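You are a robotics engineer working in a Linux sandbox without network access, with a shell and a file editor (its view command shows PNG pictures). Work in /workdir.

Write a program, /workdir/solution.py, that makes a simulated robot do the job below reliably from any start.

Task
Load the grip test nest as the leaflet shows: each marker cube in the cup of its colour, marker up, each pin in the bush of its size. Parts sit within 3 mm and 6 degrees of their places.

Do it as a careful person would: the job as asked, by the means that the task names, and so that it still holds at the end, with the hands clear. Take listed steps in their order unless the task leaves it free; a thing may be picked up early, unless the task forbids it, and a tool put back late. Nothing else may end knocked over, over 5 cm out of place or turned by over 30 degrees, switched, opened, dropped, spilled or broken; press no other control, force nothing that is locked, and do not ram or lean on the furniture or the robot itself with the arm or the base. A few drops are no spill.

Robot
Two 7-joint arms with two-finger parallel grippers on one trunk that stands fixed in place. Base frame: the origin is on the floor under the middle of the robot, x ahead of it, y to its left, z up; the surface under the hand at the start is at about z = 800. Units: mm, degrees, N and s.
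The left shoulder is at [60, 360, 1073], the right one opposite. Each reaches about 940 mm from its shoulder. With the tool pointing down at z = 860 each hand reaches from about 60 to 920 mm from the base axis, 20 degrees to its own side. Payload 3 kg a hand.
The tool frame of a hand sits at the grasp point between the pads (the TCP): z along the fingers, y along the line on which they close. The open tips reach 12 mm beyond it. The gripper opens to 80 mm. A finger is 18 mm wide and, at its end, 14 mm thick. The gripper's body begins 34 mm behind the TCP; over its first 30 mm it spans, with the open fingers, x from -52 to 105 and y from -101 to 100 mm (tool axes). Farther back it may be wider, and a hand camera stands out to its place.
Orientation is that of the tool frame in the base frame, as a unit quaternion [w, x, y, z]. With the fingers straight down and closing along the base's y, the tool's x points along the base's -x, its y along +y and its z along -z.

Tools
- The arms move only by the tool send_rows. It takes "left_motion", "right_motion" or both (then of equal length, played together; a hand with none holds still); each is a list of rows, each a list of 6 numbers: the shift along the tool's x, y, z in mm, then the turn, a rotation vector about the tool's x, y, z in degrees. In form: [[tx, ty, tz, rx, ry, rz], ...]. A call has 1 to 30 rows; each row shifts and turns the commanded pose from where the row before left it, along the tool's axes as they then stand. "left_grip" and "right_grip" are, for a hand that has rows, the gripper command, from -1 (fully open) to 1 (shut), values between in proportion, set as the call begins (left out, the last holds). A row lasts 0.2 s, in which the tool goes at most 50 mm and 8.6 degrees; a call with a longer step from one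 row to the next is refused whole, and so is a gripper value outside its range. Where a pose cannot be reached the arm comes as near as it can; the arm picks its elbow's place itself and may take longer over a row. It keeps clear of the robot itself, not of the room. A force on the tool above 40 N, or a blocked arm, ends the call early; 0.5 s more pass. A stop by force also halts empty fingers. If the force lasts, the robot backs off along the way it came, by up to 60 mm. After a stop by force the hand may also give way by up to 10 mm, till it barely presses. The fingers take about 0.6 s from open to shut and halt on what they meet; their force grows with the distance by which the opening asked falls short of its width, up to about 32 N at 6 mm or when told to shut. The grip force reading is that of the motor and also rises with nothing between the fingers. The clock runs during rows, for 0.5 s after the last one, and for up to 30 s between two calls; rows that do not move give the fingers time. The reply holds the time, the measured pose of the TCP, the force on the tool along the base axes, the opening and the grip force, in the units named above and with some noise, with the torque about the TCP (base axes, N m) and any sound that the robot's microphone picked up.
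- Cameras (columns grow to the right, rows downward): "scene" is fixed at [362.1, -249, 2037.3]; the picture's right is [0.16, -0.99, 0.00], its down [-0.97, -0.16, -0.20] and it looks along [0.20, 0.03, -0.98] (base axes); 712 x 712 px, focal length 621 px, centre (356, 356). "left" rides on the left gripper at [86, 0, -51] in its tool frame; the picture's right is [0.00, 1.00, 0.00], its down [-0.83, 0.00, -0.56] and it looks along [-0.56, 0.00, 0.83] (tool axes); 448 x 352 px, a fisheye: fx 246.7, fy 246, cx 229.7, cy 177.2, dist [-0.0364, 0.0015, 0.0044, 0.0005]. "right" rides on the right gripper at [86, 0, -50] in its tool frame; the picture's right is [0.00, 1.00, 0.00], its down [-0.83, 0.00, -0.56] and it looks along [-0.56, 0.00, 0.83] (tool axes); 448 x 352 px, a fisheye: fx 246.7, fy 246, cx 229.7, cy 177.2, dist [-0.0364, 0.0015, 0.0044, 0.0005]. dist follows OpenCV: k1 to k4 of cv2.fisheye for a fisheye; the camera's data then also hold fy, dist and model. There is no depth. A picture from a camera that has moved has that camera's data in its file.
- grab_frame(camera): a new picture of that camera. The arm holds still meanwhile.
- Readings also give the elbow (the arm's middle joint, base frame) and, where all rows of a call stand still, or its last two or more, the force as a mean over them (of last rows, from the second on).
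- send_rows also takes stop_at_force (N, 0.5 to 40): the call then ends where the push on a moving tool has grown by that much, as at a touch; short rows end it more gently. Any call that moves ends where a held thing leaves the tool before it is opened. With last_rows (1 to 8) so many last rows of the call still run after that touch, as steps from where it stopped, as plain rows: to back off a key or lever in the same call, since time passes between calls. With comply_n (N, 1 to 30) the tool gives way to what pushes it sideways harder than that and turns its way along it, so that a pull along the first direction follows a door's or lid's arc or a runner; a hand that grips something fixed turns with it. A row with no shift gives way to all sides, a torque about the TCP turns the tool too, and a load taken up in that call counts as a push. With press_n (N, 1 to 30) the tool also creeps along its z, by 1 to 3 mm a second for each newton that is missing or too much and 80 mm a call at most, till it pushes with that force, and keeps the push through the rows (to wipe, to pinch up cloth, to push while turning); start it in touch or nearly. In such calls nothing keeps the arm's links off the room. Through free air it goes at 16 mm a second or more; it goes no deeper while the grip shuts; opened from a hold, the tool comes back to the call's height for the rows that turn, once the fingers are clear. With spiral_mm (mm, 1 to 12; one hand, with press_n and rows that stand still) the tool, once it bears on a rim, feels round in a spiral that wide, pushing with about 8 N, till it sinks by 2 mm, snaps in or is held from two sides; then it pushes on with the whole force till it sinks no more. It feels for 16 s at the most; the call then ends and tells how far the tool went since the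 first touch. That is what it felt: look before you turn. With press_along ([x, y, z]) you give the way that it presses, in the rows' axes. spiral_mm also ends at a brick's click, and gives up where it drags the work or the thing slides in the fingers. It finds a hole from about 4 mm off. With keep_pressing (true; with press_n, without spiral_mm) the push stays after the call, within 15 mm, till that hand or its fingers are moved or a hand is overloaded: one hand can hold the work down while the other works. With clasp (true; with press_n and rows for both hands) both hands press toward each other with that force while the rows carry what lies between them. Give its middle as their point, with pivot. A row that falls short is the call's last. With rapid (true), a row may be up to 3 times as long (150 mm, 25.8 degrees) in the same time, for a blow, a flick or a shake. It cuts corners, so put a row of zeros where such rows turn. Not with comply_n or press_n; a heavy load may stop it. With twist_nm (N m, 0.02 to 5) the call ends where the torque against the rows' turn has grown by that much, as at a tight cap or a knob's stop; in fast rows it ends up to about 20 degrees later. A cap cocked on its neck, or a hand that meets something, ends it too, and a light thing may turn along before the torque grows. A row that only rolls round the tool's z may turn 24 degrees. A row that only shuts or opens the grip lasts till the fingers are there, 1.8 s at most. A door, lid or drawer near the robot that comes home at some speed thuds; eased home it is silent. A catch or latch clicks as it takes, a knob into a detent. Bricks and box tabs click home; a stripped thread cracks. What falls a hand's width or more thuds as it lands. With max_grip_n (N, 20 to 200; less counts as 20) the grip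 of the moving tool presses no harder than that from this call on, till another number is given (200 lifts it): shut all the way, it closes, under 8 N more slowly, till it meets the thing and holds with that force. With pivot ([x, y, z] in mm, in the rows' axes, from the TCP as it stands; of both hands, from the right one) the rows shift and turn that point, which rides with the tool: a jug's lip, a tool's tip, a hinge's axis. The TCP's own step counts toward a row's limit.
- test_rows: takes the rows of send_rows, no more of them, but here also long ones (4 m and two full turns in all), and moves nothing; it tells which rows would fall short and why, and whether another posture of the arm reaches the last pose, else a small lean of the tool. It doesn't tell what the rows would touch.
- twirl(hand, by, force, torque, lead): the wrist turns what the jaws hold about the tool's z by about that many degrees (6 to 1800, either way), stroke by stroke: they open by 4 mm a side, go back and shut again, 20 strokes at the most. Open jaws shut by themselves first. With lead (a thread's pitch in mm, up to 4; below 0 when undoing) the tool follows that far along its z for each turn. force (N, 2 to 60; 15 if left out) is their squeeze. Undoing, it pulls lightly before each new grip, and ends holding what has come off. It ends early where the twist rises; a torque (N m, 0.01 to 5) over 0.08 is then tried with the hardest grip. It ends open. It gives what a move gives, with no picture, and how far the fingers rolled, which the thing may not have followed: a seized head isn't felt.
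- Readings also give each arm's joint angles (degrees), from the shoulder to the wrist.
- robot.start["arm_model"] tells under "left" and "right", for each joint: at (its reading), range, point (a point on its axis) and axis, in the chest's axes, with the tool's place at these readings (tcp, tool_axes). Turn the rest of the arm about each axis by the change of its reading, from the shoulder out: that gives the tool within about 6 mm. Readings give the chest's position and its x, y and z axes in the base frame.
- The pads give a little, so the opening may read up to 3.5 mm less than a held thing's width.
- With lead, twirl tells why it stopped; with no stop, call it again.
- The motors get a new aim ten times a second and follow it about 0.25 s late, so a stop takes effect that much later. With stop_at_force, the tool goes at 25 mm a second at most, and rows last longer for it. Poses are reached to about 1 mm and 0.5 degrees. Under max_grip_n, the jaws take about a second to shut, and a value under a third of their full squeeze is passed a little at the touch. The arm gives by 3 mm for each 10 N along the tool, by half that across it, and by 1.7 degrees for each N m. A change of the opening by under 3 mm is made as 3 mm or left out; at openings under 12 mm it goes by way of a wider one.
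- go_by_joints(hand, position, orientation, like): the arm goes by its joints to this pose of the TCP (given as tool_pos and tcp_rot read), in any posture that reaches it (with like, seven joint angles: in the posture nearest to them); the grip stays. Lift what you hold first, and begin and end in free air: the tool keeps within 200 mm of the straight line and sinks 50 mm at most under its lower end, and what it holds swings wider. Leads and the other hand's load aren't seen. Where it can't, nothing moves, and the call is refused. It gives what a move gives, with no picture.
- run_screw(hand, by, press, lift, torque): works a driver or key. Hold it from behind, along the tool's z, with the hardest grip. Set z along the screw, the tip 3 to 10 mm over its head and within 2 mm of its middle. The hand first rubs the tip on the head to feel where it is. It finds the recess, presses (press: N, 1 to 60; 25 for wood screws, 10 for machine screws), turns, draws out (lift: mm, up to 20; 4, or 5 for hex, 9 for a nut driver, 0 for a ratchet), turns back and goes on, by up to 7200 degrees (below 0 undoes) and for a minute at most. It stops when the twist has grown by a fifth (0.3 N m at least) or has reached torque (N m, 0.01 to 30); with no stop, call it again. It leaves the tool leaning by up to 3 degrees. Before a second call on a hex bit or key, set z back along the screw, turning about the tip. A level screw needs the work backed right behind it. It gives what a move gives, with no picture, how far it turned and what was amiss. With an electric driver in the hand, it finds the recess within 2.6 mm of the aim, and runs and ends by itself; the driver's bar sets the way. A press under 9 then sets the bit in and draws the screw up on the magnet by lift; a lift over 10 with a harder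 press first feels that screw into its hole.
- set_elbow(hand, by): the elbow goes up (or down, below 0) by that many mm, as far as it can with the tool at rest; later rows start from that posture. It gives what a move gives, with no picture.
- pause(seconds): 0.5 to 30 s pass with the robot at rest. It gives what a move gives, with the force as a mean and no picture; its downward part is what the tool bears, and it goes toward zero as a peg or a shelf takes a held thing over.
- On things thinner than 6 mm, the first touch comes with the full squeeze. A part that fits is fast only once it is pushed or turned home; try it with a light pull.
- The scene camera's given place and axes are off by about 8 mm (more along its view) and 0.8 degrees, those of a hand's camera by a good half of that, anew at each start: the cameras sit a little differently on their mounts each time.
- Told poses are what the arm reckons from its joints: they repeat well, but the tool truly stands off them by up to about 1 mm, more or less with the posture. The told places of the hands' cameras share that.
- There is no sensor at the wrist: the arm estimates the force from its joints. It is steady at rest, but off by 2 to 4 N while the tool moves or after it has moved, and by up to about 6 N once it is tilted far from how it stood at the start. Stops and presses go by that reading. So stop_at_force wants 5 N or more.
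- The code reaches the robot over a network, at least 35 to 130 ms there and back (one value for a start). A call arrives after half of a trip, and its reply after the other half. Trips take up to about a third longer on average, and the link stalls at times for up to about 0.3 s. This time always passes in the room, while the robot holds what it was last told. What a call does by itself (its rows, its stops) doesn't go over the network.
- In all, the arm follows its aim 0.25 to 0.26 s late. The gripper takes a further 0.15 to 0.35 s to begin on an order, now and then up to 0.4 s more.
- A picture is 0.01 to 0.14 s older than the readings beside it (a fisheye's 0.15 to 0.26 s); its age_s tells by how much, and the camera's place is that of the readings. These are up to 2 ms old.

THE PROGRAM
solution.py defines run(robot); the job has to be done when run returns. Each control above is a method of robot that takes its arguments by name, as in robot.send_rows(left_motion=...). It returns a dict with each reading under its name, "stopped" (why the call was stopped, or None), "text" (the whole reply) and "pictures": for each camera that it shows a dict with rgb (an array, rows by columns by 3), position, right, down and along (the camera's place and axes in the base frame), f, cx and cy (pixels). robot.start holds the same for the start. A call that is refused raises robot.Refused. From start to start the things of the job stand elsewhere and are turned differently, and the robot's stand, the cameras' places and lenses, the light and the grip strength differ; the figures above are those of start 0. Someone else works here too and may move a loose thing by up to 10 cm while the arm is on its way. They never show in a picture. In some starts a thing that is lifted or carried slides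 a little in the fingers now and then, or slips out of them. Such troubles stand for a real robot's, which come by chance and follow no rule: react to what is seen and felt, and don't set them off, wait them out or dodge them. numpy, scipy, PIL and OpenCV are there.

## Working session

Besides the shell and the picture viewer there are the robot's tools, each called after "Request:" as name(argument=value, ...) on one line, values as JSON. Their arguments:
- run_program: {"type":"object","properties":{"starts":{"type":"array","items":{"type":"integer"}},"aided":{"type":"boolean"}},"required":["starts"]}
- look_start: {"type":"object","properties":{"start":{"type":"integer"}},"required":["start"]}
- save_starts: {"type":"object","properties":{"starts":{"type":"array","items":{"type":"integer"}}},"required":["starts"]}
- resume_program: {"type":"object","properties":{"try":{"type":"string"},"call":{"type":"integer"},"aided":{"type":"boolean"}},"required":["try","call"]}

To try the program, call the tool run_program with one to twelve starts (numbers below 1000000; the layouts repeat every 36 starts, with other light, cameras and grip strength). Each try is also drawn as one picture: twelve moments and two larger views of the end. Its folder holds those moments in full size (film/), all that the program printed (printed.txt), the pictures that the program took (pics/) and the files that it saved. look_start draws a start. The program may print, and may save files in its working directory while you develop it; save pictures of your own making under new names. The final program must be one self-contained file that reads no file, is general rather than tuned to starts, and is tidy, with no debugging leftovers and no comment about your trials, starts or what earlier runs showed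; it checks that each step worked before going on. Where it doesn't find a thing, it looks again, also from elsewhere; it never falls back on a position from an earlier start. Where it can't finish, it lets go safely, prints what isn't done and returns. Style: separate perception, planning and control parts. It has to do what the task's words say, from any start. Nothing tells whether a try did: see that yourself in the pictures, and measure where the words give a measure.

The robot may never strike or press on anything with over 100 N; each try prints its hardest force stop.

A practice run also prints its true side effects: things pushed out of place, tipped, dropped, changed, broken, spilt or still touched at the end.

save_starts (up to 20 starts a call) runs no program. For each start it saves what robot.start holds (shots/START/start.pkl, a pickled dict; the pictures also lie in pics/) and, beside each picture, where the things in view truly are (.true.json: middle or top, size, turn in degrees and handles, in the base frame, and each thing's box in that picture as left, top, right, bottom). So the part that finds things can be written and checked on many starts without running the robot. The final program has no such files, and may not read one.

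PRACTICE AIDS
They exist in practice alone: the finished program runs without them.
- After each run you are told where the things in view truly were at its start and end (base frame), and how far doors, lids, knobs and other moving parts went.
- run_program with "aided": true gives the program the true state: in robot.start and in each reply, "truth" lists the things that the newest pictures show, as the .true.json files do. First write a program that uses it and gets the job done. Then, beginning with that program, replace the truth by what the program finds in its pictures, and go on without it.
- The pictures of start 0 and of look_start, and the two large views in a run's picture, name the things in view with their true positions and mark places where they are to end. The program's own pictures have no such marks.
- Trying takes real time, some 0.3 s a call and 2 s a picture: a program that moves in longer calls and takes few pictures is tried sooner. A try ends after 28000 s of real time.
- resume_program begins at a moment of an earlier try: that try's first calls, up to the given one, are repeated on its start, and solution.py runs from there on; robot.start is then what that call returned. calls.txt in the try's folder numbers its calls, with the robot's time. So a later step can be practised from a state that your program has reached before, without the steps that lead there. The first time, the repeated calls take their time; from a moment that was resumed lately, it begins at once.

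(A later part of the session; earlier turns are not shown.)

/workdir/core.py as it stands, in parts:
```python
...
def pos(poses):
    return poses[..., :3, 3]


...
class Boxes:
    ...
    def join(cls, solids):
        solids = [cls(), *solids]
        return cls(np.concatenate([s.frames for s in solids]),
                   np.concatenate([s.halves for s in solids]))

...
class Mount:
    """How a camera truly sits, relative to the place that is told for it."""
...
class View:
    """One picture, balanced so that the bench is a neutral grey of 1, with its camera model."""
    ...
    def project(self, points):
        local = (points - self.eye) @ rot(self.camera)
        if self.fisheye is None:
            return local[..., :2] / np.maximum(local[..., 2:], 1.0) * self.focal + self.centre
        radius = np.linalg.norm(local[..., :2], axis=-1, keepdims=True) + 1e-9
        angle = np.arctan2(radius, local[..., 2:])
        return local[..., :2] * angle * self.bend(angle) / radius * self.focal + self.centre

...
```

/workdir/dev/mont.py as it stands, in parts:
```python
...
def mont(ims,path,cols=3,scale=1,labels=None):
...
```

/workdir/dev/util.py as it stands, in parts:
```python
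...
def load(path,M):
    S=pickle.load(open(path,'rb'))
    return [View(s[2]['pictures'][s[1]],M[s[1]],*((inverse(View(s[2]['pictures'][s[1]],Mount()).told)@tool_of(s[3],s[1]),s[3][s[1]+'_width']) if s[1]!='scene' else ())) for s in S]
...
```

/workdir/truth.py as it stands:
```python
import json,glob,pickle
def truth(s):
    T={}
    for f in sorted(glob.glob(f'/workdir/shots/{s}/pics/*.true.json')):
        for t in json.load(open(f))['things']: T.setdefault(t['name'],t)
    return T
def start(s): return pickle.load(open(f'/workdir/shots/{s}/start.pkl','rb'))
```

```bash
cd /workdir && cat dev/hooks.py; cat src/f_plan.py
```

```text
# ---------------- development hooks ----------------
import pickle as _pk, time as _time, traceback as _tb, sys as _sys
np.set_printoptions(suppress=True, precision=2, linewidth=170)
_LOG = []
def _log(*a):
    s = ' '.join(str(x) for x in a); _LOG.append(s)
    if _ECHO: print(s)
_ECHO = False
def _d(T): return '%s y%.1f t%.1f' % (pos(T), yaw_of(T), angle_between(rot(T)[:, 2], Z))
class _Rec:
    def __init__(s, robot): s._r = robot; s.start = robot.start; s.Refused = robot.Refused; s.calls = []; s.pics = 0
    def __getattr__(s, name):
        def call(**k):
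            try: r = getattr(s._r, name)(**k)
            except s.Refused as e:
                s.calls.append((name, k, str(e))); _log('REFUSED', name, e); raise
            s.calls.append((name, k, r)); n = len(s.calls)
            if name == 'grab_frame': _log('#%d' % n, 'pic', k['camera'])
            elif name == 'test_rows':
                if 'short' in r['text']: _log('#%d' % n, 'test', r['text'][:400])
            else:
                h = 'left' if 'left_motion' in k or k.get('hand') == 'left' else 'right'; q = r[h + '_tcp_rot']
                _log('#%d' % n, '%.0fs' % r['clock'], h[0], len(k.get(h + '_motion', [])), r[h + '_tool_pos'], tool_angles(Rotation.from_quat([*q[1:], q[0]]).as_matrix()).round(1), 'w', r[h + '_width'], 'F', r[h + '_ft_force'], 'q', np.round(r[h + '_joint angles']).astype(int), [a for a in k if 'motion' not in a] or '', (r['stopped'] or '')[:60], r['text'][-300:] if 'spiral_mm' in k else '')
            return r
        return call
def _wrap(owner, name, after):
    f = owner[name] if isinstance(owner, dict) else getattr(owner, name)
    def g(*a, **k):
        before = getattr(a[1], 'pose', None) if len(a) > 1 else None
        t = _time.process_time(); r = f(*a, **k); after(r, _time.process_time() - t, before, *a, **k); return r
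    if isinstance(owner, dict): owner[name] = g
    else: setattr(owner, name, g)
def _sight(r, t, before, w, thing, views, play=None):
    _log('   sight', thing.name, len(views), 'none' if r is None else '%s m%.2f n%.0f' % (_d(r.pose), merit(r), r.count), '' if r is None or before is None else 'd %s' % twist_between(before, r.pose), '%.1fs' % t)
_wrap(World, 'sighting', _sight)
_wrap(World, 'calibrate_hand', lambda r, t, b, w, things, views: _log('   calib', r, twist_between(np.eye(4), views[0].mount.offset)))
_wrap(World, 'calibrate_scene', lambda r, t, b, w, view, known: _log('   calib scene', twist_between(np.eye(4), view.mount.offset)))
def _held(r, t, b, part, grip, view, others):
    f = fit(part, view.tool @ r, [view], others, SLID * 0.0001, (1.5,), rot(view.tool))
    _log('   held', part.name, pos(r), 'd', twist_between(grip, r), 'm%.2f n%.0f' % (merit(f), f.count), '%.1fs' % t)
_wrap(globals(), 'see_held', _held)
_wrap(globals(), 'plan_transfer', lambda r, t, b, w, part, *a, **k: _log('PLAN', part.name, 'none' if r is None else '%s cost %.1f open %.0f' % (r.hand, r.cost, r.opening), '%.1fs' % t))
_wrap(World, 'confirm', lambda r, t, b, w, part, views: _log('   CHECK', part.name, 'lost' if part.pose is None else np.array(part.misfit(part.pose, w.nest.seat(part)))))
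_wrap(World, 'leads', lambda r, t, b, *a: _log('   LEADS', [x[:2].round().tolist() for x in r[:8]]))
_wrap(globals(), 'plan_place', lambda r, t, b, w, part, hand, grips, *a: len(grips) == 1 and _log('PLACE', part.name, 'none' if r is None else 'seat=%s cost %.1f %s' % (r.seated, r.cost, _d(r.target))))
_wrap(World, 'discover', lambda r, t, b, w, part, views, spot: _log('   DISCOVER', part.name, spot, len(views), r, _d(part.pose) + ' m%.2f' % merit(fit(part, part.pose, views, w.solids(part), ON_LEVEL * .001, (1.5,))) if r else '', part.holder and part.holder.name, '%.1fs' % t))
_wrap(globals(), 'with_marker', lambda r, t, b, cube, place, views, others: _log('   marker', cube.name, 'same' if np.allclose(r, place) else 'CHANGED', marker_contrast(cube, place, views, others), marker_contrast(cube, r, views, others)))
_init = Setback.__init__
def _sb(s, *a): _init(s, *a); _log('SETBACK', *a)
Setback.__init__ = _sb
_run = run
def run(robot):
    rec = _Rec(robot)
    try: _run(rec)
    except Exception: _log(_tb.format_exc()); print(_tb.format_exc()[-1500:])
    finally:
        if not _ECHO:
            open('log.txt', 'w').write('\n'.join(_LOG) + '\n'); _pk.dump((rec.start, rec.calls), open('rec.pkl', 'wb'))
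# ======================================================================================
# Planning
# ======================================================================================

HANDS = ("right", "left")
SHOULDERS = {"right": np.array([60.0, -360.0, 1073.0]), "left": np.array([60.0, 360.0, 1073.0])}
PARKED = {"right": pose((320.0, -620.0, 1120.0), tool_rotation(-30.0)),
          "left": pose((320.0, 620.0, 1120.0), tool_rotation(30.0))}
PARKED_JOINTS = [-18.0, -37.0, -23.0, 144.0, -14.0, 72.0, -2.0]
PARKED_ARMS = Boxes.join((gripper(80.0).grown(35.0) + FOREARM_AT_REST).placed(place)
                         for place in PARKED.values())
MIRROR = np.diag([1.0, -1.0, 1.0, 1.0])  # the left arm is the mirror image of the right
UPPER_ARM, FOREARM, HAND = np.array([[82.5, 0, 316.0], [-82.5, 0, 384.0], [-88.0, 0, 207.0]])
STRAIGHT_ELBOW = 26.76
# The forearm's end, with the plate at its side, as balls round the middle of the wrist.
FOREARM_BALLS, BALL_RADIUS = pose([(0, 0, 0), (0, 75, 0), (0, 55, -100), (0, 10, -200)]), 57.0
WRIST_RANGES = np.array([[-164.0, 164.0], [-33.0, 179.0], [-209.0, 119.0]])
FINGER_GAP, NARROW_GAP = 6.0, 2.5  # between a part and each open finger
CRAMPED_PITCHES = (0, -10, 10, -20, 20, -30, 30, 45)
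EASY_REACH = 550.0  # level distance from the shoulder
LOOSE_HEIGHT, FURNITURE_HEIGHT = 80.0, 270.0  # of the tallest things on the bench
HOVER = 9.0  # of a held part over the rim of its seat, or over the bench, for the last look
SLIDE = 25.0  # how far a part can sink between the pads and still be held
BLIND_COST, REGRASP_COST, FLIP_COST, CRAMPED_COST = 5.0, 10.0, 15.0, 25.0


def mirrored(hand, poses):
    return MIRROR @ poses @ MIRROR if hand == "left" else poses


def posture(hand, tools):
    """For each tool pose, the easiest posture with the elbow up.

    Returns the degrees of room to its nearest limit (below 0 out of reach), and the angles of
    its last two joints.
    """
    tools = mirrored(hand, tools)
    q7 = np.arange(WRIST_RANGES[2, 0] + 4, WRIST_RANGES[2, 1], 5.0)
    flange = rot(tools)[:, None] @ turn(Z, -q7)
    reach = pos(tools)[:, None] - flange @ HAND - SHOULDERS["right"]
    a, b = np.linalg.norm(UPPER_ARM), np.linalg.norm(FOREARM)
    stretch = (np.sum(reach ** 2, -1) - a * a - b * b) / (2 * a * b)
    bend = np.degrees(np.arccos(np.clip(stretch, -1, 1)))
    q4 = STRAIGHT_ELBOW + bend
    from_elbow = turn(Y, -q4) @ UPPER_ARM + FOREARM
    from_flange = np.einsum("nkij,nki->nkj", flange, reach)
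    cosine = from_elbow[..., 2] / np.hypot(from_flange[..., 0], from_flange[..., 2])
    spread = np.multiply.outer((1, -1), np.arccos(np.clip(cosine, -1, 1)))
    q6 = wrap(np.degrees(spread - np.arctan2(from_flange[..., 0], from_flange[..., 2])))
    turned = (turn(Y, q6) @ from_flange[..., None])[..., 0]
    q5 = wrap(bearing(from_elbow) - bearing(turned))
    elbow = flange @ turn(Y, -q6) @ turn(Z, -q5) @ turn(Y, -q4) @ UPPER_ARM
    swivel = angle_between(unit(np.cross(reach, elbow)), unit(np.cross(reach, Z)))
    limits = [bend - 10.0, 174.0 - q4, 65.0 - swivel, np.where(np.abs(cosine) < 1, 180.0, -1.0)]
    for angle, (low, high) in zip((q5, q6, q7), WRIST_RANGES):
        limits += [angle - low, high - angle]
    room = functools.reduce(np.minimum, limits)
    ease = np.concatenate(np.minimum(room, 20.0) - 0.05 * swivel, axis=1)
    branch, angle = np.divmod(ease.argmax(1), len(q7))
    best = branch, np.arange(len(tools)), angle
    return room[best], q6[best], q7[angle]


def forearm_gap(hand, tools, q6, q7, obstacles):
    """For each tool pose, how far the forearm's end is from the obstacles.

    The straighter the wrist, the farther the forearm may swing round the hand in a small move.
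    """
    tools = mirrored(hand, tools)
    swings = np.array([[-600.0], [0.0], [600.0]]) / np.maximum(np.abs(q6), 7.0)
    flange = rot(tools) @ turn(Z, swings - q7)
    forearm = pose(pos(tools) - flange @ HAND, flange @ turn(Y, -q6))
    balls = pos(mirrored(hand, forearm[:, :, None] @ FOREARM_BALLS))
    gaps = obstacles.distance(balls.reshape(-1, 3)).reshape(balls.shape[:-1])
    return gaps.min((0, 2)) - BALL_RADIUS


def strain(hand, tools, body, obstacles, gap=5.0):
    """A cost for how near each tool pose is to the arm's limits and to things; inf if too near."""
    cost = np.full(len(tools), np.inf)
    wrists = pos(tools) - HAND[2] * rot(tools)[..., 2]
    near = np.linalg.norm(wrists - SHOULDERS[hand], axis=1) < 810
    if near.any():
        room, q6, q7 = posture(hand, tools[near])
        forearm = forearm_gap(hand, tools[near], q6, q7, obstacles)
        shortfalls = np.maximum([(20 - room) / 6, (25 - q6) / 12, (40 - forearm) / 12], 0)
        effort = np.sum(shortfalls ** 2, axis=0) + np.abs(q7) / 150
        cost[near] = np.where((room > 3) & (forearm > 12), effort, np.inf)
    usable = np.isfinite(cost)
    if usable.any():
        clear = body.clearance(tools[usable], obstacles, 2 * gap) / gap
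        crowding = 8 * np.maximum(1 - clear, 0) + (2 - clear) / 2
        cost[usable] += np.where(clear > 0.15, crowding, np.inf)
    return cost


# A pose that was tried, and the cost of trying one like it again: that of a hand at a step that
# failed, or (with no hand) one in which the part has already been laid down.
Trial = namedtuple("Trial", "hand pose blame")


def distrust(trials, hand, poses):
    cost = np.zeros(len(poses))
    for trial in trials:
        trace = np.einsum("nij,ij->n", rot(poses), rot(trial.pose))
        alike = trace > 1 + 2 * np.cos(np.radians(24.0))
        near = np.linalg.norm(pos(poses) - pos(trial.pose), axis=1) < 30.0
        cost += trial.blame * (trial.hand == hand) * alike * near
    return cost


def cheapest(costs, extra):
    """The index and the total of the cheapest option; extra(indices) adds the costly part."""
    order = np.argsort(costs)[:np.isfinite(costs).sum()]
    best, total = None, np.inf
    for start in range(0, len(order), 200):
        batch = order[start:start + 200]
        if costs[batch[0]] >= total:
            break
        totals = costs[batch] + extra(batch)
        if totals.min() < total:
            best, total = batch[totals.argmin()], totals.min()
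    return best, total


def lean(tools):
    return angle_between(rot(tools)[..., 2], -Z)


def drawn_back(tools, distance):
    """Tool poses moved by that much, as nearly up as the open fingers slide off a part."""
    closing = rot(tools)[..., 1]
    return shifted(tools, distance * unit(Z - closing[..., 2:] * closing))


def open_for(part, grip):
    return part.width(grip) + 2 * FINGER_GAP


# A family of grasps: closing directions, points for the TCP with their costs, pitches, and the
# gap between the part and each open finger.
Holds = namedtuple("Holds", "closings points pitches gap")


def sideways(directions):
    """Those of the directions along which the fingers can close: the ones that are not steep."""
    return np.array([direction for direction in directions if abs(direction[2]) < 0.81])


def spread_points(centre, way, shifts, lifts, lift_cost):
    return [(centre + shift * way + lift * Z, abs(shift) / 30 + lift_cost * lift)
            for shift, lift in itertools.product(shifts, lifts)]


def usual_holds(part):
    centre, axes = pos(part.pose), rot(part.pose).T
    if isinstance(part, Cube):
        points = [(centre + lift * Z, cost) for lift, cost in ((11, 0.0), (14, 3.0), (5, 0.5))]
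        pitches = (0, -10, 10, -20, 20, -28, -33, 30, 40, 45, 50, 55, 60)
        return [Holds(np.r_[sideways(axes), -sideways(axes)], points, pitches, FINGER_GAP)]
    axis = axes[2] * np.copysign(1.0, axes[2, 2])
    side = unit(np.cross(axis, Z)) if axis[2] < 0.99 else axes[0]
    if axis[2] > 0.8:
        points = [(centre + 14.0 * axis, 0.0), (centre + 20.0 * axis, 2.0)]
        closings = turn(axis, np.arange(0, 360, 15)) @ side
        return [Holds(closings, points, (0, -12, -22, -32, 15, 30), FINGER_GAP)]
    points = spread_points(centre, axis, (0, -14, 14), (0, 4, 6, 8, 10), 0.2)
    return [Holds([side, -side], points, (0, -12, -22, -26, -30, 15, 30), FINGER_GAP)]


def cramped_holds(part):
    """Shallow, slanted and narrow grasps, for a part that lies close to other things."""
    centre, axes, pitches = pos(part.pose), rot(part.pose).T, CRAMPED_PITCHES
    if isinstance(part, Cube):
        families = []
        for closing in sideways(axes):
            level = unit(np.cross(closing, Z))
            points = spread_points(centre, level, (0, -8, 8, -16, 16), (11, 17, 22), 0.1)
            closings = turn(level, [0, -9, 9, 180, 171, 189]) @ closing
            families.append(Holds(closings, points, pitches, NARROW_GAP))
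        return families
    axis = axes[2] * np.copysign(1.0, axes[2, 2])
    side = unit(np.cross(axis, Z)) if axis[2] < 0.99 else axes[0]
    if axis[2] > 0.8:
        points = [(centre + along * axis, along / 10) for along in (14, 24, 32)]
        return [Holds(turn(axis, np.arange(0, 360, 10)) @ side, points, pitches, NARROW_GAP)]
    rolls = np.add.outer([0, 180], [0, -7, 7, -15, 15, -25, 25]).ravel()
    along = spread_points(centre, axis, (0, -14, 14, -28, 28), (0, 4, 7, 10), 0.2)
    across = spread_points(centre, side, np.array([0, -0.5, 0.5, -1, 1]) * (part.radius + 3),
                           (0, 4, 7, 10, part.radius + 5), 0.2)
    return [Holds(turn(axis, rolls) @ side, along, pitches, NARROW_GAP),
            *(Holds([axis, -axis], across, pitches, gap) for gap in (FINGER_GAP, NARROW_GAP))]


def skewed_holds(part):
    """Grasps at a slant to a lying pin, which the closing fingers turn square to them."""
    centre, axis = pos(part.pose), rot(part.pose)[:, 2]
    if isinstance(part, Cube) or abs(axis[2]) > 0.3:
        return []
    points = spread_points(centre, axis, (0, -9, 9, -18, 18), (4, 7, 10), 0.2)
    families = []
    for skew in (12.0, 24.0, 36.0, 48.0):
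        closings = turn(Z, [skew, -skew, 180 + skew, 180 - skew]) @ unit(np.cross(axis, Z))
        span = (part.radius + 9.5 * np.sin(np.radians(skew))) / np.cos(np.radians(skew))
        slanted = [(point, cost + skew / 6) for point, cost in points]
        families.append(Holds(closings, slanted, CRAMPED_PITCHES, span - part.radius + NARROW_GAP))
    return families


def grasps(holds):
    """The tool poses of a family of grasps, with a cost for each."""
    tools, costs = [], []
    for closing, pitch in itertools.product(holds.closings, holds.pitches):
        down = unit(closing[2] * closing - Z)
        axes = np.c_[np.cross(closing, down), closing, down] @ turn(Y, pitch)
        for_tipping = (pitch >= 40 or pitch <= -28) and holds.gap == FINGER_GAP
        shorts = (0.0, 9.0) if for_tipping else (0.0,)
        for (point, cost), short in itertools.product(holds.points, shorts):
            tools.append(pose(point - short * unit(axes[:, 2] * (1, 1, 0)), axes))
            costs.append(cost + short / 6)
    tools = np.array(tools)
    return tools, costs + lean(tools) / 15


def seat_options(world, part, grips):
    """Poses of the part in its seat: the grip's index, the pose and a cost for each."""
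    seats = world.nest.seat(part)[None]
    if isinstance(part, Pin):
        ends = np.array([np.eye(3), turn(X, 180)])[:, None]
        seats = seats @ pose(rotation=turn(Z, np.arange(0, 360, 15)) @ ends).reshape(-1, 4, 4)
    index, which = np.divmod(np.arange(len(grips) * len(seats)), len(seats))
    tools = seats[which] @ inverse(grips)[index]
    costs = np.where(lean(tools) < (40 if isinstance(part, Pin) else 68), lean(tools) / 30, np.inf)
    depth, usable = world.nest.depth(part), np.isfinite(costs)
    mouth = pos(seats[0]) + (depth - part.HALF + 1.0) * Z
    eyes = pos(tools[usable] @ CAMERA) + (depth + HOVER) * Z
    loaded = Boxes.join(other.solid.placed(other.pose) for other in world.contents(world.nest))
    costs[usable] += BLIND_COST * loaded.hide(eyes, mouth)
    return index, seats[which], costs


def free_spots(world, part, hand, origin):
    """A few bare places on the bench within easy reach of both this hand and the right one."""
    grid = level_grid((600.0, -100.0), 500.0, 20.0, TABLE_Z + 5.0).reshape(-1, 3)
    bare = np.minimum(world.solids(part).distance(grid), world.inland(grid) - 20.0)
    cost = np.where(bare > 45.0, np.maximum(120.0 - bare, 0.0) / 25, np.inf)
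    cost += np.maximum(230.0 - world.inland(grid), 0.0) / 30  # a part that falls may roll far
    for side in {hand, "right"}:
        radius = np.linalg.norm((grid - SHOULDERS[side])[:, :2], axis=1)
        cost += np.abs(radius - np.clip(radius, 500.0, 680.0)) / 25
    for end in (origin, pos(world.nest.seat(part))):
        cost += np.linalg.norm(grid - end, axis=1) / 300
    spots = []
    while len(spots) < 3 and np.isfinite(cost.min()):
        spots.append((grid[cost.argmin()] - 5.0 * Z, cost.min()))
        cost[np.linalg.norm(grid - grid[cost.argmin()], axis=1) < 90.0] = np.inf
    return [(spot, value - spots[0][1]) for spot, value in spots]


def rest_cost(world, part, places, spot):
    """How much work is left once the part rests at a spot on the bench in these poses."""
    axis = rot(places)[:, :, 2]
    flips = 1 - np.round(axis[:, 2] if isinstance(part, Cube) else np.abs(axis[:, 2]))
    # A part is turned upright by a slanted grasp from the side that is to come up.
    sides = np.arange(0, 360, 10)
    slanted = pose(spot + 30.0 * Z, tool_rotation(sides + 180.0, -30.0))
    by_side = np.minimum(strain("right", slanted, gripper(50.0), world.obstacles(part)), 9.0)
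    if isinstance(part, Pin):
        by_side = np.minimum(by_side, np.roll(by_side, len(sides) // 2))
    awkward = (flips == 1) * np.interp(bearing(axis), sides, by_side, period=360)
    if isinstance(part, Cube):
        awkward += (flips == 0) * np.abs(wrap(yaw_of(places) - yaw_of(world.nest.seat(part)))) / 90
    return REGRASP_COST + FLIP_COST * flips + awkward


def rest_options(world, part, grips, spots):
    """Poses of the part on the bare bench: the grip's index, the pose and a cost for each."""
    indices, places, tilts = [], [], []
    for index, grip in enumerate(grips):
        if isinstance(part, Cube):
            stances = [(axis, part.HALF) for axis in rot(grip).T]
        elif part.by_its_ends(grip):
            stances = [(Z, part.radius)]
        else:
            axis = rot(grip)[:, 2]
            stances = [(axis, part.HALF), (unit(np.cross(axis, Y)), part.radius)]
        for axis, height in stances:
            up = axis * -np.sign(axis[2])
            tilt = angle_between(up, -Z)
            if tilt < 69:
                tools = turn(Z, np.arange(0, 360, 20)) @ TOOL_DOWN @ turn_onto(up, -Z)
                places.append(pose(height * Z, tools @ rot(grip)))
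                indices += [index] * len(tools)
                tilts += [tilt] * len(tools)
    places = np.reshape(places, (-1, 4, 4))
    costs = [cost + np.divide(tilts, 30) + rest_cost(world, part, places, spot)
             for spot, cost in spots]
    places = np.reshape([shifted(places, spot) for spot, _ in spots], (-1, 4, 4))
    return np.array(indices * len(spots), int), places, np.ravel(costs)


# Where a held part goes next: which grip it takes, the part's pose, whether that is its seat.
Placing = namedtuple("Placing", "index target seated cost")
# How a part is picked up: the hand, the part's pose in the tool's axes, the fingers' opening.
Transfer = namedtuple("Transfer", "hand grip opening cost")


def plan_place(world, part, hand, grips, costs, origin, trials, to_seat=True):
    """The best place for the part in any of these grips: its seat, or else a rest on the bench."""
    body = gripper(open_for(part, grips[0])) + fingers(part.width(grips[0]))
    obstacles = world.obstacles(part)
    best = Placing(None, None, False, np.inf)
    for seated in (True, False) if to_seat else (False,):
        if seated:
            index, places, extra = seat_options(world, part, grips)
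        elif best.cost > costs.min() + REGRASP_COST:
            spots = free_spots(world, part, hand, origin)
            index, places, extra = rest_options(world, part, grips, spots)
            extra += distrust(trials, None, places)
        else:
            break
        tools = places @ inverse(grips)[index]
        choice, total = cheapest(costs[index] + extra + distrust(trials, hand, tools),
                                 lambda batch: strain(hand, tools[batch], body, obstacles))
        if total < best.cost:
            best = Placing(index[choice], places[choice], seated, total)
    return best if np.isfinite(best.cost) else None


def transfers(world, part, families, trials, to_seat):
    """For each family of grasps and each hand, the best next carry, where there is one."""
    obstacles = world.obstacles(part)
    for holds in families:
        tools, own_costs = grasps(holds)
        grips = inverse(tools) @ part.pose
        opening = part.width(grips[0]) + 2 * holds.gap
        body = gripper(opening)
        for hand in HANDS:
            costs = own_costs + strain(hand, tools, body, obstacles) + distrust(trials, hand, tools)
            usable = np.argsort(costs)[:min(np.isfinite(costs).sum(), 400)]
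            for distance in (15.0, 40.0):
                on_the_way = drawn_back(tools[usable], distance)
                usable = usable[body.clearance(on_the_way, obstacles, 1.0) > 0]
            if len(usable):
                held = np.array([clamped(part, grip) for grip in grips[usable]])
                place = plan_place(world, part, hand, held, costs[usable], pos(part.pose),
                                   trials, to_seat)
                if place:
                    yield Transfer(hand, grips[usable[place.index]], opening, place.cost)


def plan_transfer(world, part, trials=(), to_seat=True):
    """The best next carry for a part at rest; None if no hand can take it."""
    plans = []
    for rank, holds in enumerate((usual_holds, cramped_holds, skewed_holds)):
        if not any(plan.cost < rank * CRAMPED_COST + REGRASP_COST for plan in plans):
            plans += [plan._replace(cost=plan.cost + rank * CRAMPED_COST)
                      for plan in transfers(world, part, holds(part), trials, to_seat)]
    return min(plans, key=lambda plan: plan.cost, default=None)


def in_the_way(world, part):
    """The fewest of the parts loaded last that have to leave the nest for a hand to get at one."""
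    trial = copy.deepcopy(world)
    stuck, loaded = trial.parts[world.parts.index(part)], world.contents(world.nest)[::-1]
    for count, other in enumerate(trial.contents(trial.nest)[::-1], 1):
        trial.forget(other)
        if plan_transfer(trial, stuck, to_seat=False):
            return loaded[:count]
    return []


def plan_view(world, hand, target, heading, distance):
    """A tool pose that shows the target, from about that many degrees off the arm's direction."""
    offset, pitch, farther = (grid.ravel() for grid in np.meshgrid(
        np.arange(-90, 91, 15), (0, -12, -24, 15), (0, 50, 100, 170, 250)))
    axes = tool_rotation(bearing(target - SHOULDERS[hand]) + heading + offset, pitch)
    eyes = target - (distance + farther)[:, None] * (axes @ rot(CAMERA)[:, 2])
    tools = pose(eyes - axes @ pos(CAMERA), axes)
    body, obstacles = gripper(80.0), world.obstacles()
    choice, _ = cheapest(np.abs(offset) / 15 + np.abs(pitch) / 12 + farther / 50,
                         lambda batch: strain(hand, tools[batch], body, obstacles, gap=40.0))
    return None if choice is None else tools[choice]


def plan_path(hand, start, last_joint, goal, body, obstacles, margin, bend, other_way):
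    """Poses from start to goal, or to above it, that clear the obstacles and suit the wrist.

    With bend from 0 to 1 the middle of the way is drawn toward easy reach.  With other_way the
    hand turns against the sense that the arm's model suggests.
    """
    first, last = tool_angles(rot(start)), tool_angles(rot(goal))
    swing = wrap(bearing(pos(goal) - SHOULDERS[hand]) - bearing(pos(start) - SHOULDERS[hand]))
    swing -= (1 if hand == "right" else -1) * (posture(hand, goal[None])[2][0] - last_joint)
    last[0] = first[0] + swing + wrap(last[0] - first[0] - swing)
    if other_way:
        last[0] -= np.copysign(360.0, last[0] - first[0])
    steps = max(apart(start, goal)[0] / 18.0, np.linalg.norm(last - first) / 4.0)
    count = int(steps + 40 * bend) + 2
    points = np.linspace(pos(start), pos(goal), count)
    outward = (points - SHOULDERS[hand]) * (1, 1, 0)
    pull = bend * np.sin(np.linspace(0.0, np.pi, count))[:, None]
    points += pull * (EASY_REACH * unit(outward) - outward)
    path = pose(points, tool_rotation(*np.linspace(first, last, count).T))
    close = np.ones(count, bool)
    while close.any():
        close[close] = body.clearance(path[close], obstacles, margin) < margin
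        path[close, 2, 3] += 6.0
    heights = path[:, 2, 3]
    heights = np.minimum(np.maximum.accumulate(heights), np.maximum.accumulate(heights[::-1])[::-1])
    path[:, 2, 3] = (heights - 12.0 * np.abs(np.subtract.outer(range(count), range(count)))).max(1)
    return path


def keep_out(world, carried):
    """Room in which a thing may stand that is not known, or has been moved since the last look."""
    if world.bench.pose is None:
        return TABLE.placed(pose(FURNITURE_HEIGHT * Z))
    if not carried or any(part.pose is None for part in world.parts if part is not carried):
        return TABLE.placed(pose(LOOSE_HEIGHT * Z))
    x, y, _ = np.add(Nest.PLATE, 90.0)
    height = LOOSE_HEIGHT if world.nest.filled else 54.0
    return Boxes.span((-x, x), (-y, y), (0, height), world.nest.pose)


def rows_along(poses, step, turn_step=7.5):
    """Rows for send_rows that follow the poses, speeding up and slowing down at the ends."""
    turns = Rotation.from_matrix(rot(poses))
    spans = np.maximum(np.linalg.norm(np.diff(pos(poses), axis=0), axis=1) / step,
                       np.degrees((turns[:-1].inv() * turns[1:]).magnitude()) / turn_step)
    marks = np.r_[0.0, np.cumsum(spans + 1e-6)]
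    count = int(marks[-1] + 2.7)
    paces = np.minimum(np.minimum(np.arange(count), np.arange(count)[::-1]) / 3 + 0.45, 1.0)
    stops = np.minimum(np.r_[0.0, np.cumsum(paces)] / paces.sum() * marks[-1], marks[-1])
    track = pose(np.transpose([np.interp(stops, marks, axis) for axis in pos(poses).T]),
                 Slerp(marks, turns)(stops).as_matrix())
    steps = inverse(track[:-1]) @ track[1:]
    return np.c_[pos(steps), to_rotvec(rot(steps))].tolist()
```

```bash
cd /workdir && cat dev/mont.py; cat > dev/l1.py <<'E'
from util import *
import json
d='/workdir/runs/024_start113/pics/'
fs=sorted(glob.glob(d+'*_scene.png'),key=lambda f:int(os.path.basename(f).split('_')[0]))
print([os.path.basename(f) for f in fs])
ims=[cv2.imread(f)[:,:,::-1] for f in (fs[3],fs[-4])]
im=np.hstack(ims)
cv2.imwrite('/workdir/v/a.png',im[:,:,::-1])
E
cd dev && python l1.py; head -c 1500 ../runs/024_start113/calls.txt
```

```text
import numpy as np, cv2
def mont(ims,path,cols=3,scale=1,labels=None):
    ims=[cv2.resize(i,None,fx=scale,fy=scale,interpolation=cv2.INTER_CUBIC) if scale!=1 else i.copy() for i in ims]
    h=max(i.shape[0] for i in ims); w=max(i.shape[1] for i in ims)
    rows=(len(ims)+cols-1)//cols
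    M=np.zeros((h*rows,w*cols,3),np.uint8)
    for k,i in enumerate(ims):
        if i.ndim==2: i=np.dstack([i]*3)
        i=np.ascontiguousarray(i)
        if labels: cv2.putText(i,str(labels[k]),(3,14),0,.5,(255,0,255),1)
        M[k//cols*h:k//cols*h+i.shape[0],k%cols*w:k%cols*w+i.shape[1]]=i
    cv2.imwrite(path,M[...,::-1])
['000_scene.png', '006_scene.png', '068_scene.png', '069_scene.png', '093_scene.png', '122_scene.png', '146_scene.png', '171_scene.png', '196_scene.png', '221_scene.png', '262_scene.png', '263_scene.png', '513_scene.png', '781_scene.png']
1 0.1 s test_rows
2 3.8 s send_rows
3 3.9 s test_rows
4 7.3 s send_rows
5 7.4 s grab_frame
6 8.9 s test_rows
7 10.7 s send_rows
8 10.8 s grab_frame
9 10.9 s test_rows
10 13.5 s send_rows
11 13.6 s grab_frame
12 13.8 s test_rows
13 17.0 s send_rows
14 17.1 s grab_frame
15 17.3 s test_rows
16 19.9 s send_rows
17 20.0 s grab_frame
18 20.2 s test_rows
19 23.2 s send_rows
20 23.4 s grab_frame
21 23.6 s test_rows
22 26.1 s send_rows
23 26.2 s grab_frame
24 26.4 s test_rows
25 30.0 s send_rows
26 31.0 s go_by_joints
27 31.2 s test_rows
28 34.6 s send_rows
29 34.7 s grab_frame
30 34.9 s test_rows
31 38.3 s send_rows
32 38.5 s test_rows
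33 42.3 s send_rows
34 42.4 s grab_frame
35 42.5 s test_rows
36 45.1 s send_rows
37 45.2 s grab_frame
38 45.4 s test_rows
39 48.0 s send_rows
40 48.1 s grab_frame
41 50.6 s test_rows
42 54.4 s send_rows
43 55.9 s go_by_joints
44 56.0 s test_rows
45 60.2 s send_rows
46 60.3 s grab_frame
47 60.5 s test_rows
48 63.1 s send_rows
49 63.1 s grab_frame
50 63.3 s test_rows
51 66.1 s send_rows
52 66.2 s grab_frame
53 68.3 s test_rows
54 72.5 s send_rows
55 73.9 s go_by_joints
56 74.0 s grab_frame
57 76.1 s grab_frame
58 77.2 s test_rows
59 80.8 s send_rows
60 80.9 s grab_frame
61 82.6 s send_rows
62 86.8 s send_rows
63 89.0 s send_rows
64 90.7 s send_rows
65 90.8 s test_rows
66 95.6 s send_rows
67 95.7 s grab_frame
68 99.6 s send_rows
69 99.7 s grab_frame
70 104.0 s send_rows
71 105.5 s send_rows
72 107.5 s send_rows
73 107.6 s grab_frame
74 108.0 s test_rows
7
```

View /workdir/v/a.png

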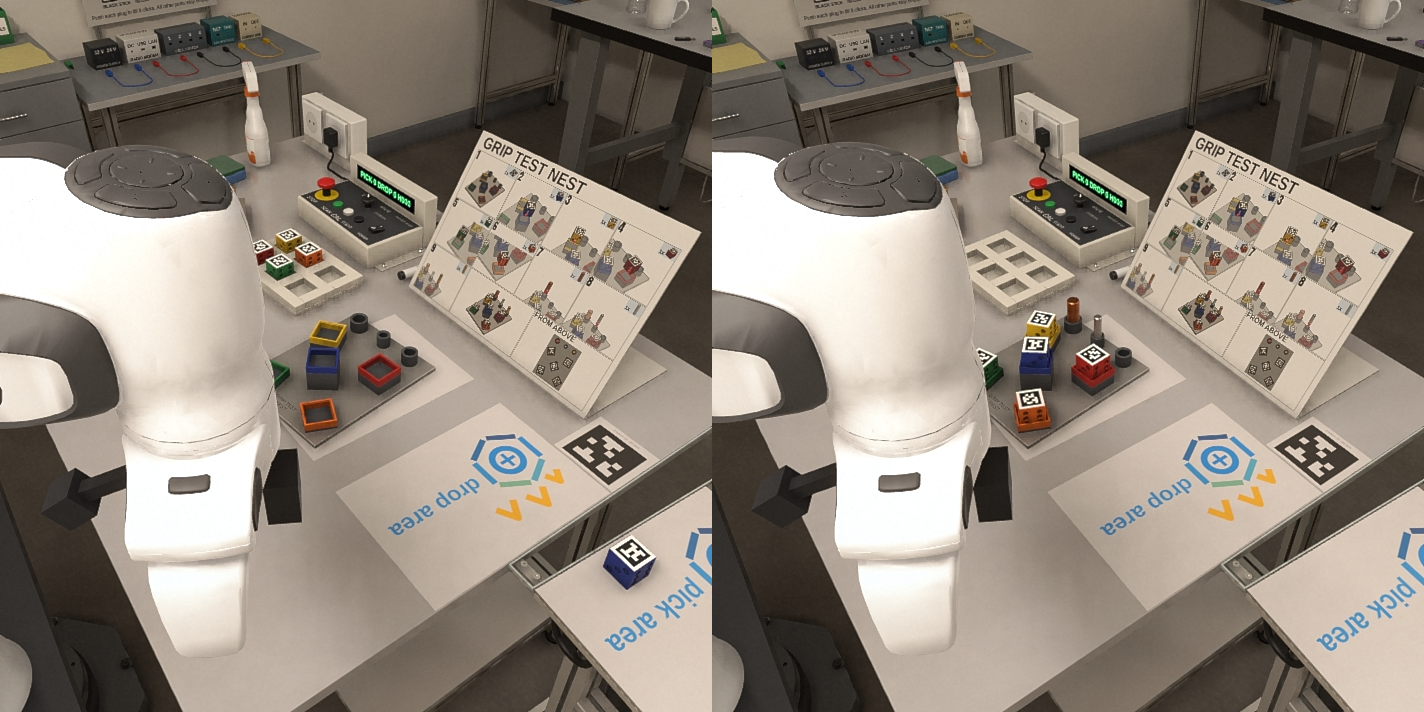

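```bash
cd /workdir && ls shots | sort -n | tr '\n' ' '; cat > dev/l2.py <<'E'
from util import *
import json
for f in sorted(glob.glob('/workdir/shots/*/start.pkl'),key=lambda f:int(f.split('/')[-2])):
    S=pickle.load(open(f,'rb')); p=S['pictures']['scene']
    print(f.split('/')[-2],np.round(p['position']),np.round(p['along'],2),round(p['f']),p['rgb'].shape[:2])
for f in sorted(glob.glob('/workdir/runs/*/pics/000_scene.json')):
    if int(f.split('start')[1].split('/')[0])>100:
        p=json.load(open(f)); print(f.split('/')[3],np.round(p['position']),np.round(p['along'],2),round(p['f']))
E
cd dev && python l2.py
```

```text
0 1 2 3 4 5 6 7 8 9 10 11 12 13 14 15 16 17 18 19 20 21 22 23 24 25 26 27 28 29 30 31 32 33 34 35 0 [ 362. -249. 2037.] [ 0.2   0.03 -0.98] 621 (712, 712)
1 [ 379.  -84. 1930.] [ 0.28 -0.13 -0.95] 658 (712, 712)
2 [  -34. -1222.  2316.] [ 0.44  0.51 -0.74] 978 (712, 712)
3 [ 418. -192. 1998.] [ 0.2  -0.01 -0.98] 571 (712, 712)
4 [ 272. -415. 2323.] [ 0.32  0.16 -0.93] 802 (712, 712)
5 [ 430. -215. 1980.] [ 0.22  0.06 -0.97] 576 (712, 712)
6 [ 438. -572. 1920.] [ 0.25  0.33 -0.91] 706 (712, 712)
7 [ 388. -247. 1981.] [ 0.27  0.04 -0.96] 599 (712, 712)
8 [ 300.  -81. 2143.] [ 0.29 -0.03 -0.96] 691 (712, 712)
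9 [ 218. -293. 2316.] [ 0.3   0.07 -0.95] 762 (712, 712)
10 [ 369. -393. 1966.] [ 0.34  0.11 -0.93] 609 (712, 712)
11 [ 275. -239. 1961.] [ 0.37  0.05 -0.93] 595 (712, 712)
12 [  432. -1101.  1622.] [ 0.19  0.68 -0.71] 655 (712, 712)
13 [ 355. -401. 2013.] [ 0.29  0.09 -0.95] 612 (712, 712)
14 [ 439. -987. 1685.] [ 0.22  0.62 -0.75] 652 (712, 712)
15 [ 395. -962. 1744.] [ 0.16  0.63 -0.76] 650 (712, 712)
16 [ 351. -189. 1998.] [ 0.27 -0.02 -0.96] 566 (712, 712)
17 [ 250. -349. 1966.] [ 0.26 -0.01 -0.97] 690 (712, 712)
18 [  249. -1181.  1477.] [ 0.41  0.71 -0.57] 770 (712, 712)
19 [  27. -970. 1191.] [ 0.66  0.7  -0.26] 589 (712, 712)
20 [ 426. -277. 1997.] [ 0.2   0.01 -0.98] 615 (712, 712)
21 [ 367. -754. 1815.] [ 0.34  0.44 -0.83] 675 (712, 712)
22 [  396. -1092.  1616.] [ 0.23  0.68 -0.7 ] 659 (712, 712)
23 [  440. -1151.  1526.] [ 0.25  0.73 -0.63] 701 (712, 712)
24 [   -8. -1300.  1666.] [ 0.43  0.74 -0.53] 894 (712, 712)
25 [ -11. -985. 1542.] [ 0.62  0.52 -0.59] 612 (712, 712)
26 [ 421. -300. 2019.] [ 0.29  0.16 -0.94] 616 (712, 712)
27 [ 360. -259. 1999.] [ 0.27  0.03 -0.96] 584 (712, 712)
28 [ 235. -299. 1947.] [ 0.39  0.09 -0.92] 596 (712, 712)
29 [ 437.   90. 1945.] [ 0.26 -0.2  -0.95] 707 (712, 712)
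30 [ 504. -533. 1971.] [ 0.24  0.28 -0.93] 656 (712, 712)
31 [ 370. -289. 2020.] [ 0.2   0.01 -0.98] 556 (712, 712)
32 [ 348.  -24. 1945.] [ 0.26 -0.15 -0.95] 682 (712, 712)
33 [ 342. -232. 1961.] [ 0.28  0.03 -0.96] 590 (712, 712)
34 [ 170. -217. 2307.] [ 0.33 -0.07 -0.94] 814 (712, 712)
35 [ 472. -243. 2009.] [ 0.2   0.01 -0.98] 589 (712, 712)
009_start101 [ 340. -291. 1981.] [ 0.31  0.02 -0.95] 622
009_start102 [ 460. -419. 1986.] [ 0.32  0.18 -0.93] 588
009_start103 [  448. -1080.  1738.] [ 0.15  0.61 -0.78] 633
009_start104 [ 214. -514. 2306.] [ 0.34  0.14 -0.93] 823
009_start105 [ 391. -283. 1972.] [ 0.3   0.09 -0.95] 585
009_start106 [ 274. -332. 1979.] [ 0.3   0.01 -0.95] 588
010_start104 [ 214. -514. 2306.] [ 0.34  0.14 -0.93] 823
010_start105 [ 391. -283. 1972.] [ 0.3   0.09 -0.95] 585
010_start107 [ 337. -304. 1971.] [ 0.35  0.04 -0.93] 613
010_start108 [  41. -873. 1659.] [ 0.55  0.48 -0.68] 771
012_start109 [ 304. -229. 1935.] [ 0.33 -0.04 -0.94] 613
014_start110 [ 315.  -20. 2179.] [ 0.25 -0.1  -0.96] 753
014_start111 [ 414. -225. 1999.] [ 0.2  -0.   -0.98] 592
014_start112 [ 400. -126. 2001.] [ 0.2   0.01 -0.98] 529
024_start113 [ 236. -910. 1545.] [ 0.44  0.63 -0.64] 700
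024_start114 [ 290. -236. 1940.] [ 0.38  0.03 -0.92] 600
```

```bash
cd /workdir && cat dev/truth.py; cat > dev/l3.py <<'E'
from util import *
import json
ims=[];lab=[]
for n in range(36):
    S=start(n); T=truth(n)
    v=View(S['pictures']['scene'],Mount())
    b=T.get('pin block')
    if b is None: ims.append(np.zeros((200,200,3),np.uint8)); lab.append(n); continue
    q=v.project(np.array(pos(b) if isinstance(b,np.ndarray) else b['middle'],float))
    im=cv2.getRectSubPix(v.rgb,(90,90),tuple(q.tolist())); ims.append(cv2.resize(im,(200,200),interpolation=cv2.INTER_CUBIC)); lab.append(n)
mont(ims,'/workdir/v/a.png',cols=9,labels=lab)
E
cd dev && python l3.py
```

```text
cat: dev/truth.py: No such file or directory
Traceback (most recent call last):
  File "/workdir/dev/l3.py", line 9, in <module>
    q=v.project(np.array(pos(b) if isinstance(b,np.ndarray) else b['middle'],float))
                                                                 ~^^^^^^^^^^
KeyError: 'middle'
```

```bash
cd /workdir && cat truth.py; cd dev; python -c "
from util import *
print(truth(0)['pin block'])"
```

```text
import json,glob,pickle
def truth(s):
    T={}
    for f in sorted(glob.glob(f'/workdir/shots/{s}/pics/*.true.json')):
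        for t in json.load(open(f))['things']: T.setdefault(t['name'],t)
    return T
def start(s): return pickle.load(open(f'/workdir/shots/{s}/start.pkl','rb'))
{'name': 'pin block', 'centre': [799.0, 286.0, 815.0], 'size': [130.0, 50.0, 30.0], 'yaw': -118.0, 'tilt': 0, 'foot_top_z': [800.0, 830.0], 'box': [184, 175, 259, 224]}
```

```bash
cd /workdir/dev && sed -i "s/b\['middle'\]/b['centre']/" l3.py && python l3.py
```

```text
(no output)
```

View /workdir/v/a.png

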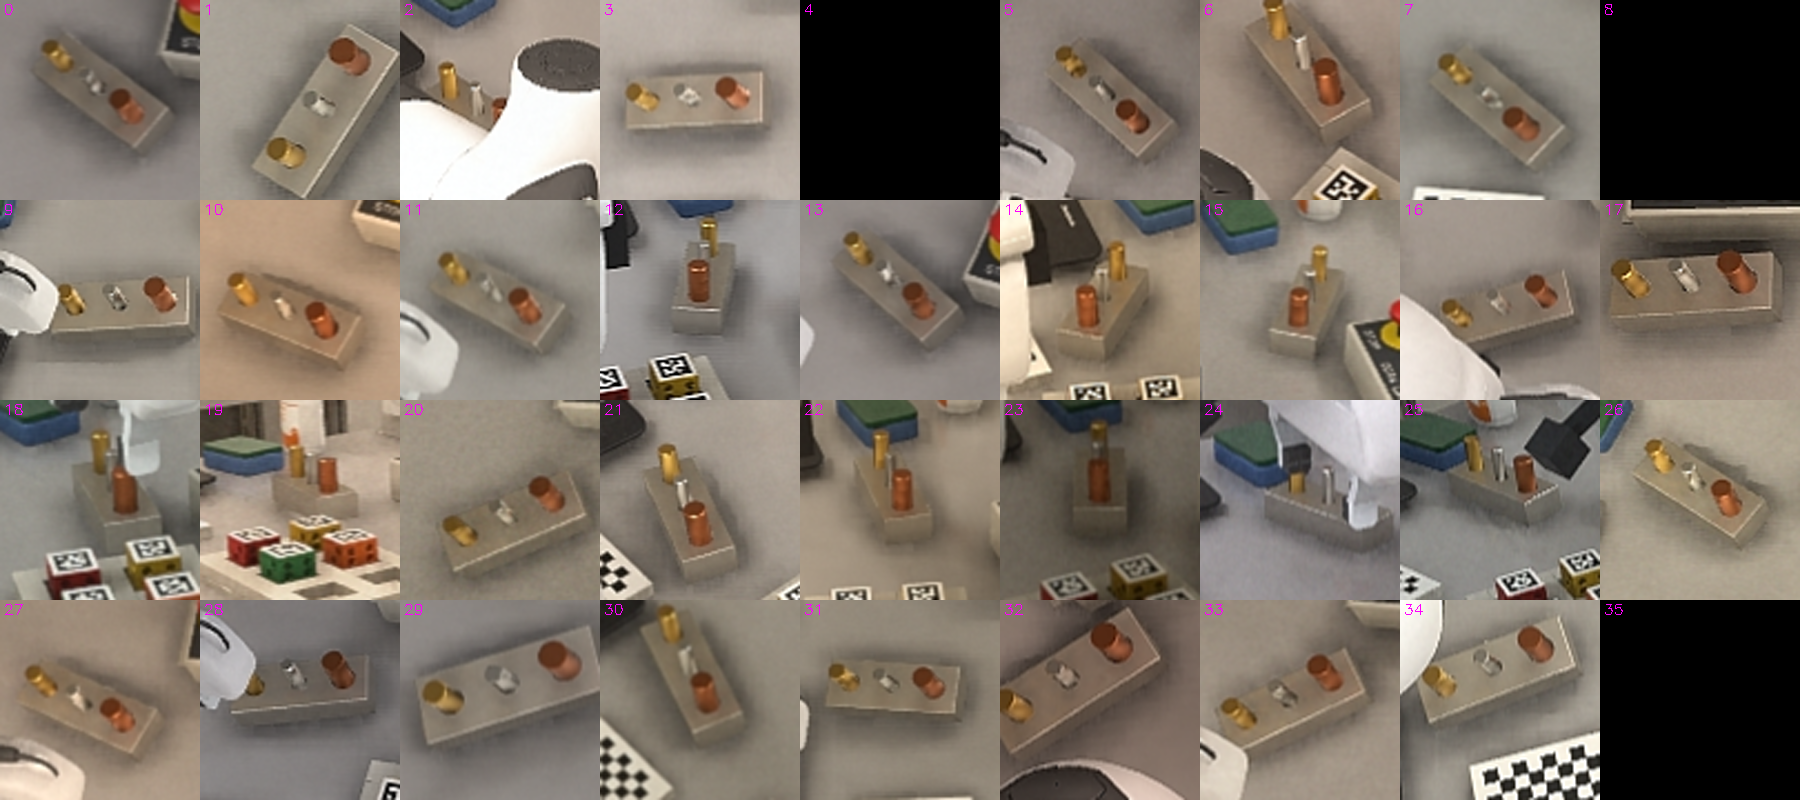

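```bash
cd /workdir && cat > dev/jumps.py <<'E'
import glob,re,sys
import numpy as np
for f in sorted(glob.glob('/workdir/runs/*/log.txt')):
    cam=None; out=[]
    for l in open(f):
        m=re.match(r'#(\d+) pic (\w+)',l)
        if m: cam=m.group(1)+m.group(2)[0]
        m=re.match(r'\s+sight (pin block|rack|nest|bench) (\d) \[(.*?)\] y(\S+) t\S+ m(\S+) n(\d+) d \[(.*?)\]',l)
        if m:
            d=np.array(m.group(7).split(),float)
            if np.hypot(*d[:2])>25 or abs(d[5])>12: out.append('%s@%s:%.0fmm/%.0f m%s'%(m.group(1).split()[-1],cam,np.hypot(*d[:2]),d[5],m.group(5)))
    if out: print(f.split('/')[3],'; '.join(out[:7]))
E
python dev/jumps.py; ls -d runs/*/log.txt | wc -l
```

```text
007_start16 nest@14r:26mm/-0 m0.87; nest@14r:26mm/-0 m0.93
007_start30 block@26l:26mm/0 m0.83
008_start5 block@259l:31mm/-27 m0.56
009_start101 nest@14r:33mm/-1 m0.91; nest@14r:33mm/-1 m0.92; nest@14r:32mm/-1 m0.97; nest@30s:32mm/1 m0.92; bench@30s:38mm/-1 m0.92; block@30s:34mm/-1 m0.84
009_start106 block@332r:54mm/-72 m0.78
010_start107 nest@14r:26mm/-0 m0.91
010_start108 block@65s:9mm/13 m0.45; block@131s:10mm/-14 m0.66
011_start2 nest@14r:34mm/1 m0.81; nest@14r:40mm/1 m0.83; nest@14r:45mm/1 m0.89; bench@14r:46mm/0 m0.86; nest@30s:39mm/-1 m0.84; block@30s:40mm/0 m0.88
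011_start9 block@26l:26mm/-0 m0.76
013_start2 nest@14r:34mm/1 m0.80; nest@14r:40mm/1 m0.83; nest@14r:45mm/1 m0.87; bench@14r:44mm/0 m0.87; nest@30s:39mm/-1 m0.83; block@30s:40mm/0 m0.80
013_start21 block@26l:26mm/0 m0.84
014_start110 nest@15r:26mm/-1 m0.86; nest@15r:30mm/-1 m0.90; bench@15r:27mm/-0 m0.92; block@27l:25mm/1 m0.90
017_start2 nest@14r:34mm/1 m0.81; nest@14r:40mm/1 m0.83; nest@14r:45mm/1 m0.89; nest@30s:39mm/-1 m0.83; bench@30s:45mm/1 m0.92; block@30s:41mm/0 m0.81
017_start21 block@26l:28mm/0 m0.84
018_start21 block@26l:28mm/0 m0.84
019_start21 block@26l:28mm/0 m0.84
022_start17 block@540r:54mm/-83 m0.71; block@563r:17mm/24 m0.56
022_start8 nest@16r:27mm/0 m0.90; block@28l:29mm/-0 m0.88; nest@32s:25mm/-1 m0.95; bench@32s:26mm/0 m0.92
023_start1 block@27l:29mm/0 m0.73
023_start25 bench@66s:26mm/-0 m0.92; block@293s:628mm/-27 m0.53; block@338s:70mm/-176 m0.55; block@464r:555mm/-158 m0.88; block@554s:553mm/158 m0.57; block@613r:498mm/-136 m0.52; block@680s:498mm/135 m0.55
45
```

```bash
cd /workdir && for c in steel brass copper; do echo == $c; grep -h -E "DISCOVER $c.*True" runs/01[4-9]*/log.txt runs/02*/log.txt | sed -E 's/.*True //' | awk '{$1=$1};1' | tr -d '[]' | awk '{printf "z%s %s %s %s | ", int($3),$5,$6,$7}'; echo; done
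```

```text
== steel
z807 t85.2 m0.57 None | z829 t0.1 m0.88 None | z807 t90.0 m0.66 None | z828 t90.0 m0.79 None | z835 t0.1 m0.70 pin | z813 t90.0 m0.68 None | z839 t23.6 m0.54 None | z888 t77.3 m0.50 None | z926 t90.0 m0.55 None | z923 t90.3 m0.46 None | z837 t13.7 m0.57 None | z834 t18.9 m0.51 None | z801 t90.0 m0.50 None | z801 t90.0 m0.58 None | z801 t90.0 m0.66 None | z800 t90.0 m0.58 None | 
== brass
z835 t0.2 m0.84 pin | z807 t90.0 m0.96 None | z809 t90.0 m0.97 None | z807 t90.0 m0.87 None | z826 t68.7 m0.91 None | z830 t0.1 m0.95 None | z808 t89.9 m0.95 None | z836 t0.1 m0.86 pin | z830 t0.2 m0.91 None | z808 t90.0 m0.88 None | z808 t90.1 m0.96 None | z816 t90.0 m0.83 None | z808 t89.9 m0.72 None | 
== copper
z810 t89.9 m0.94 None | z837 t0.2 m0.86 None | z810 t90.1 m0.93 None | z829 t0.1 m0.90 None | z791 t102.8 m0.88 None | z806 t70.4 m0.86 None | z807 t72.2 m0.85 None | z833 t0.0 m0.69 None | z797 t76.8 m0.84 None | z832 t5.6 m0.79 None | z801 t63.5 m0.80 None | z810 t90.1 m0.94 None | z810 t90.0 m0.94 None | z853 t0.2 m0.93 None | z829 t0.1 m0.91 None | z827 t68.0 m0.94 None | z827 t70.4 m0.92 None | z818 t89.9 m0.70 None | z810 t89.9 m0.93 None | z810 t89.7 m0.92 None | z809 t90.1 m0.93 None | 
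```

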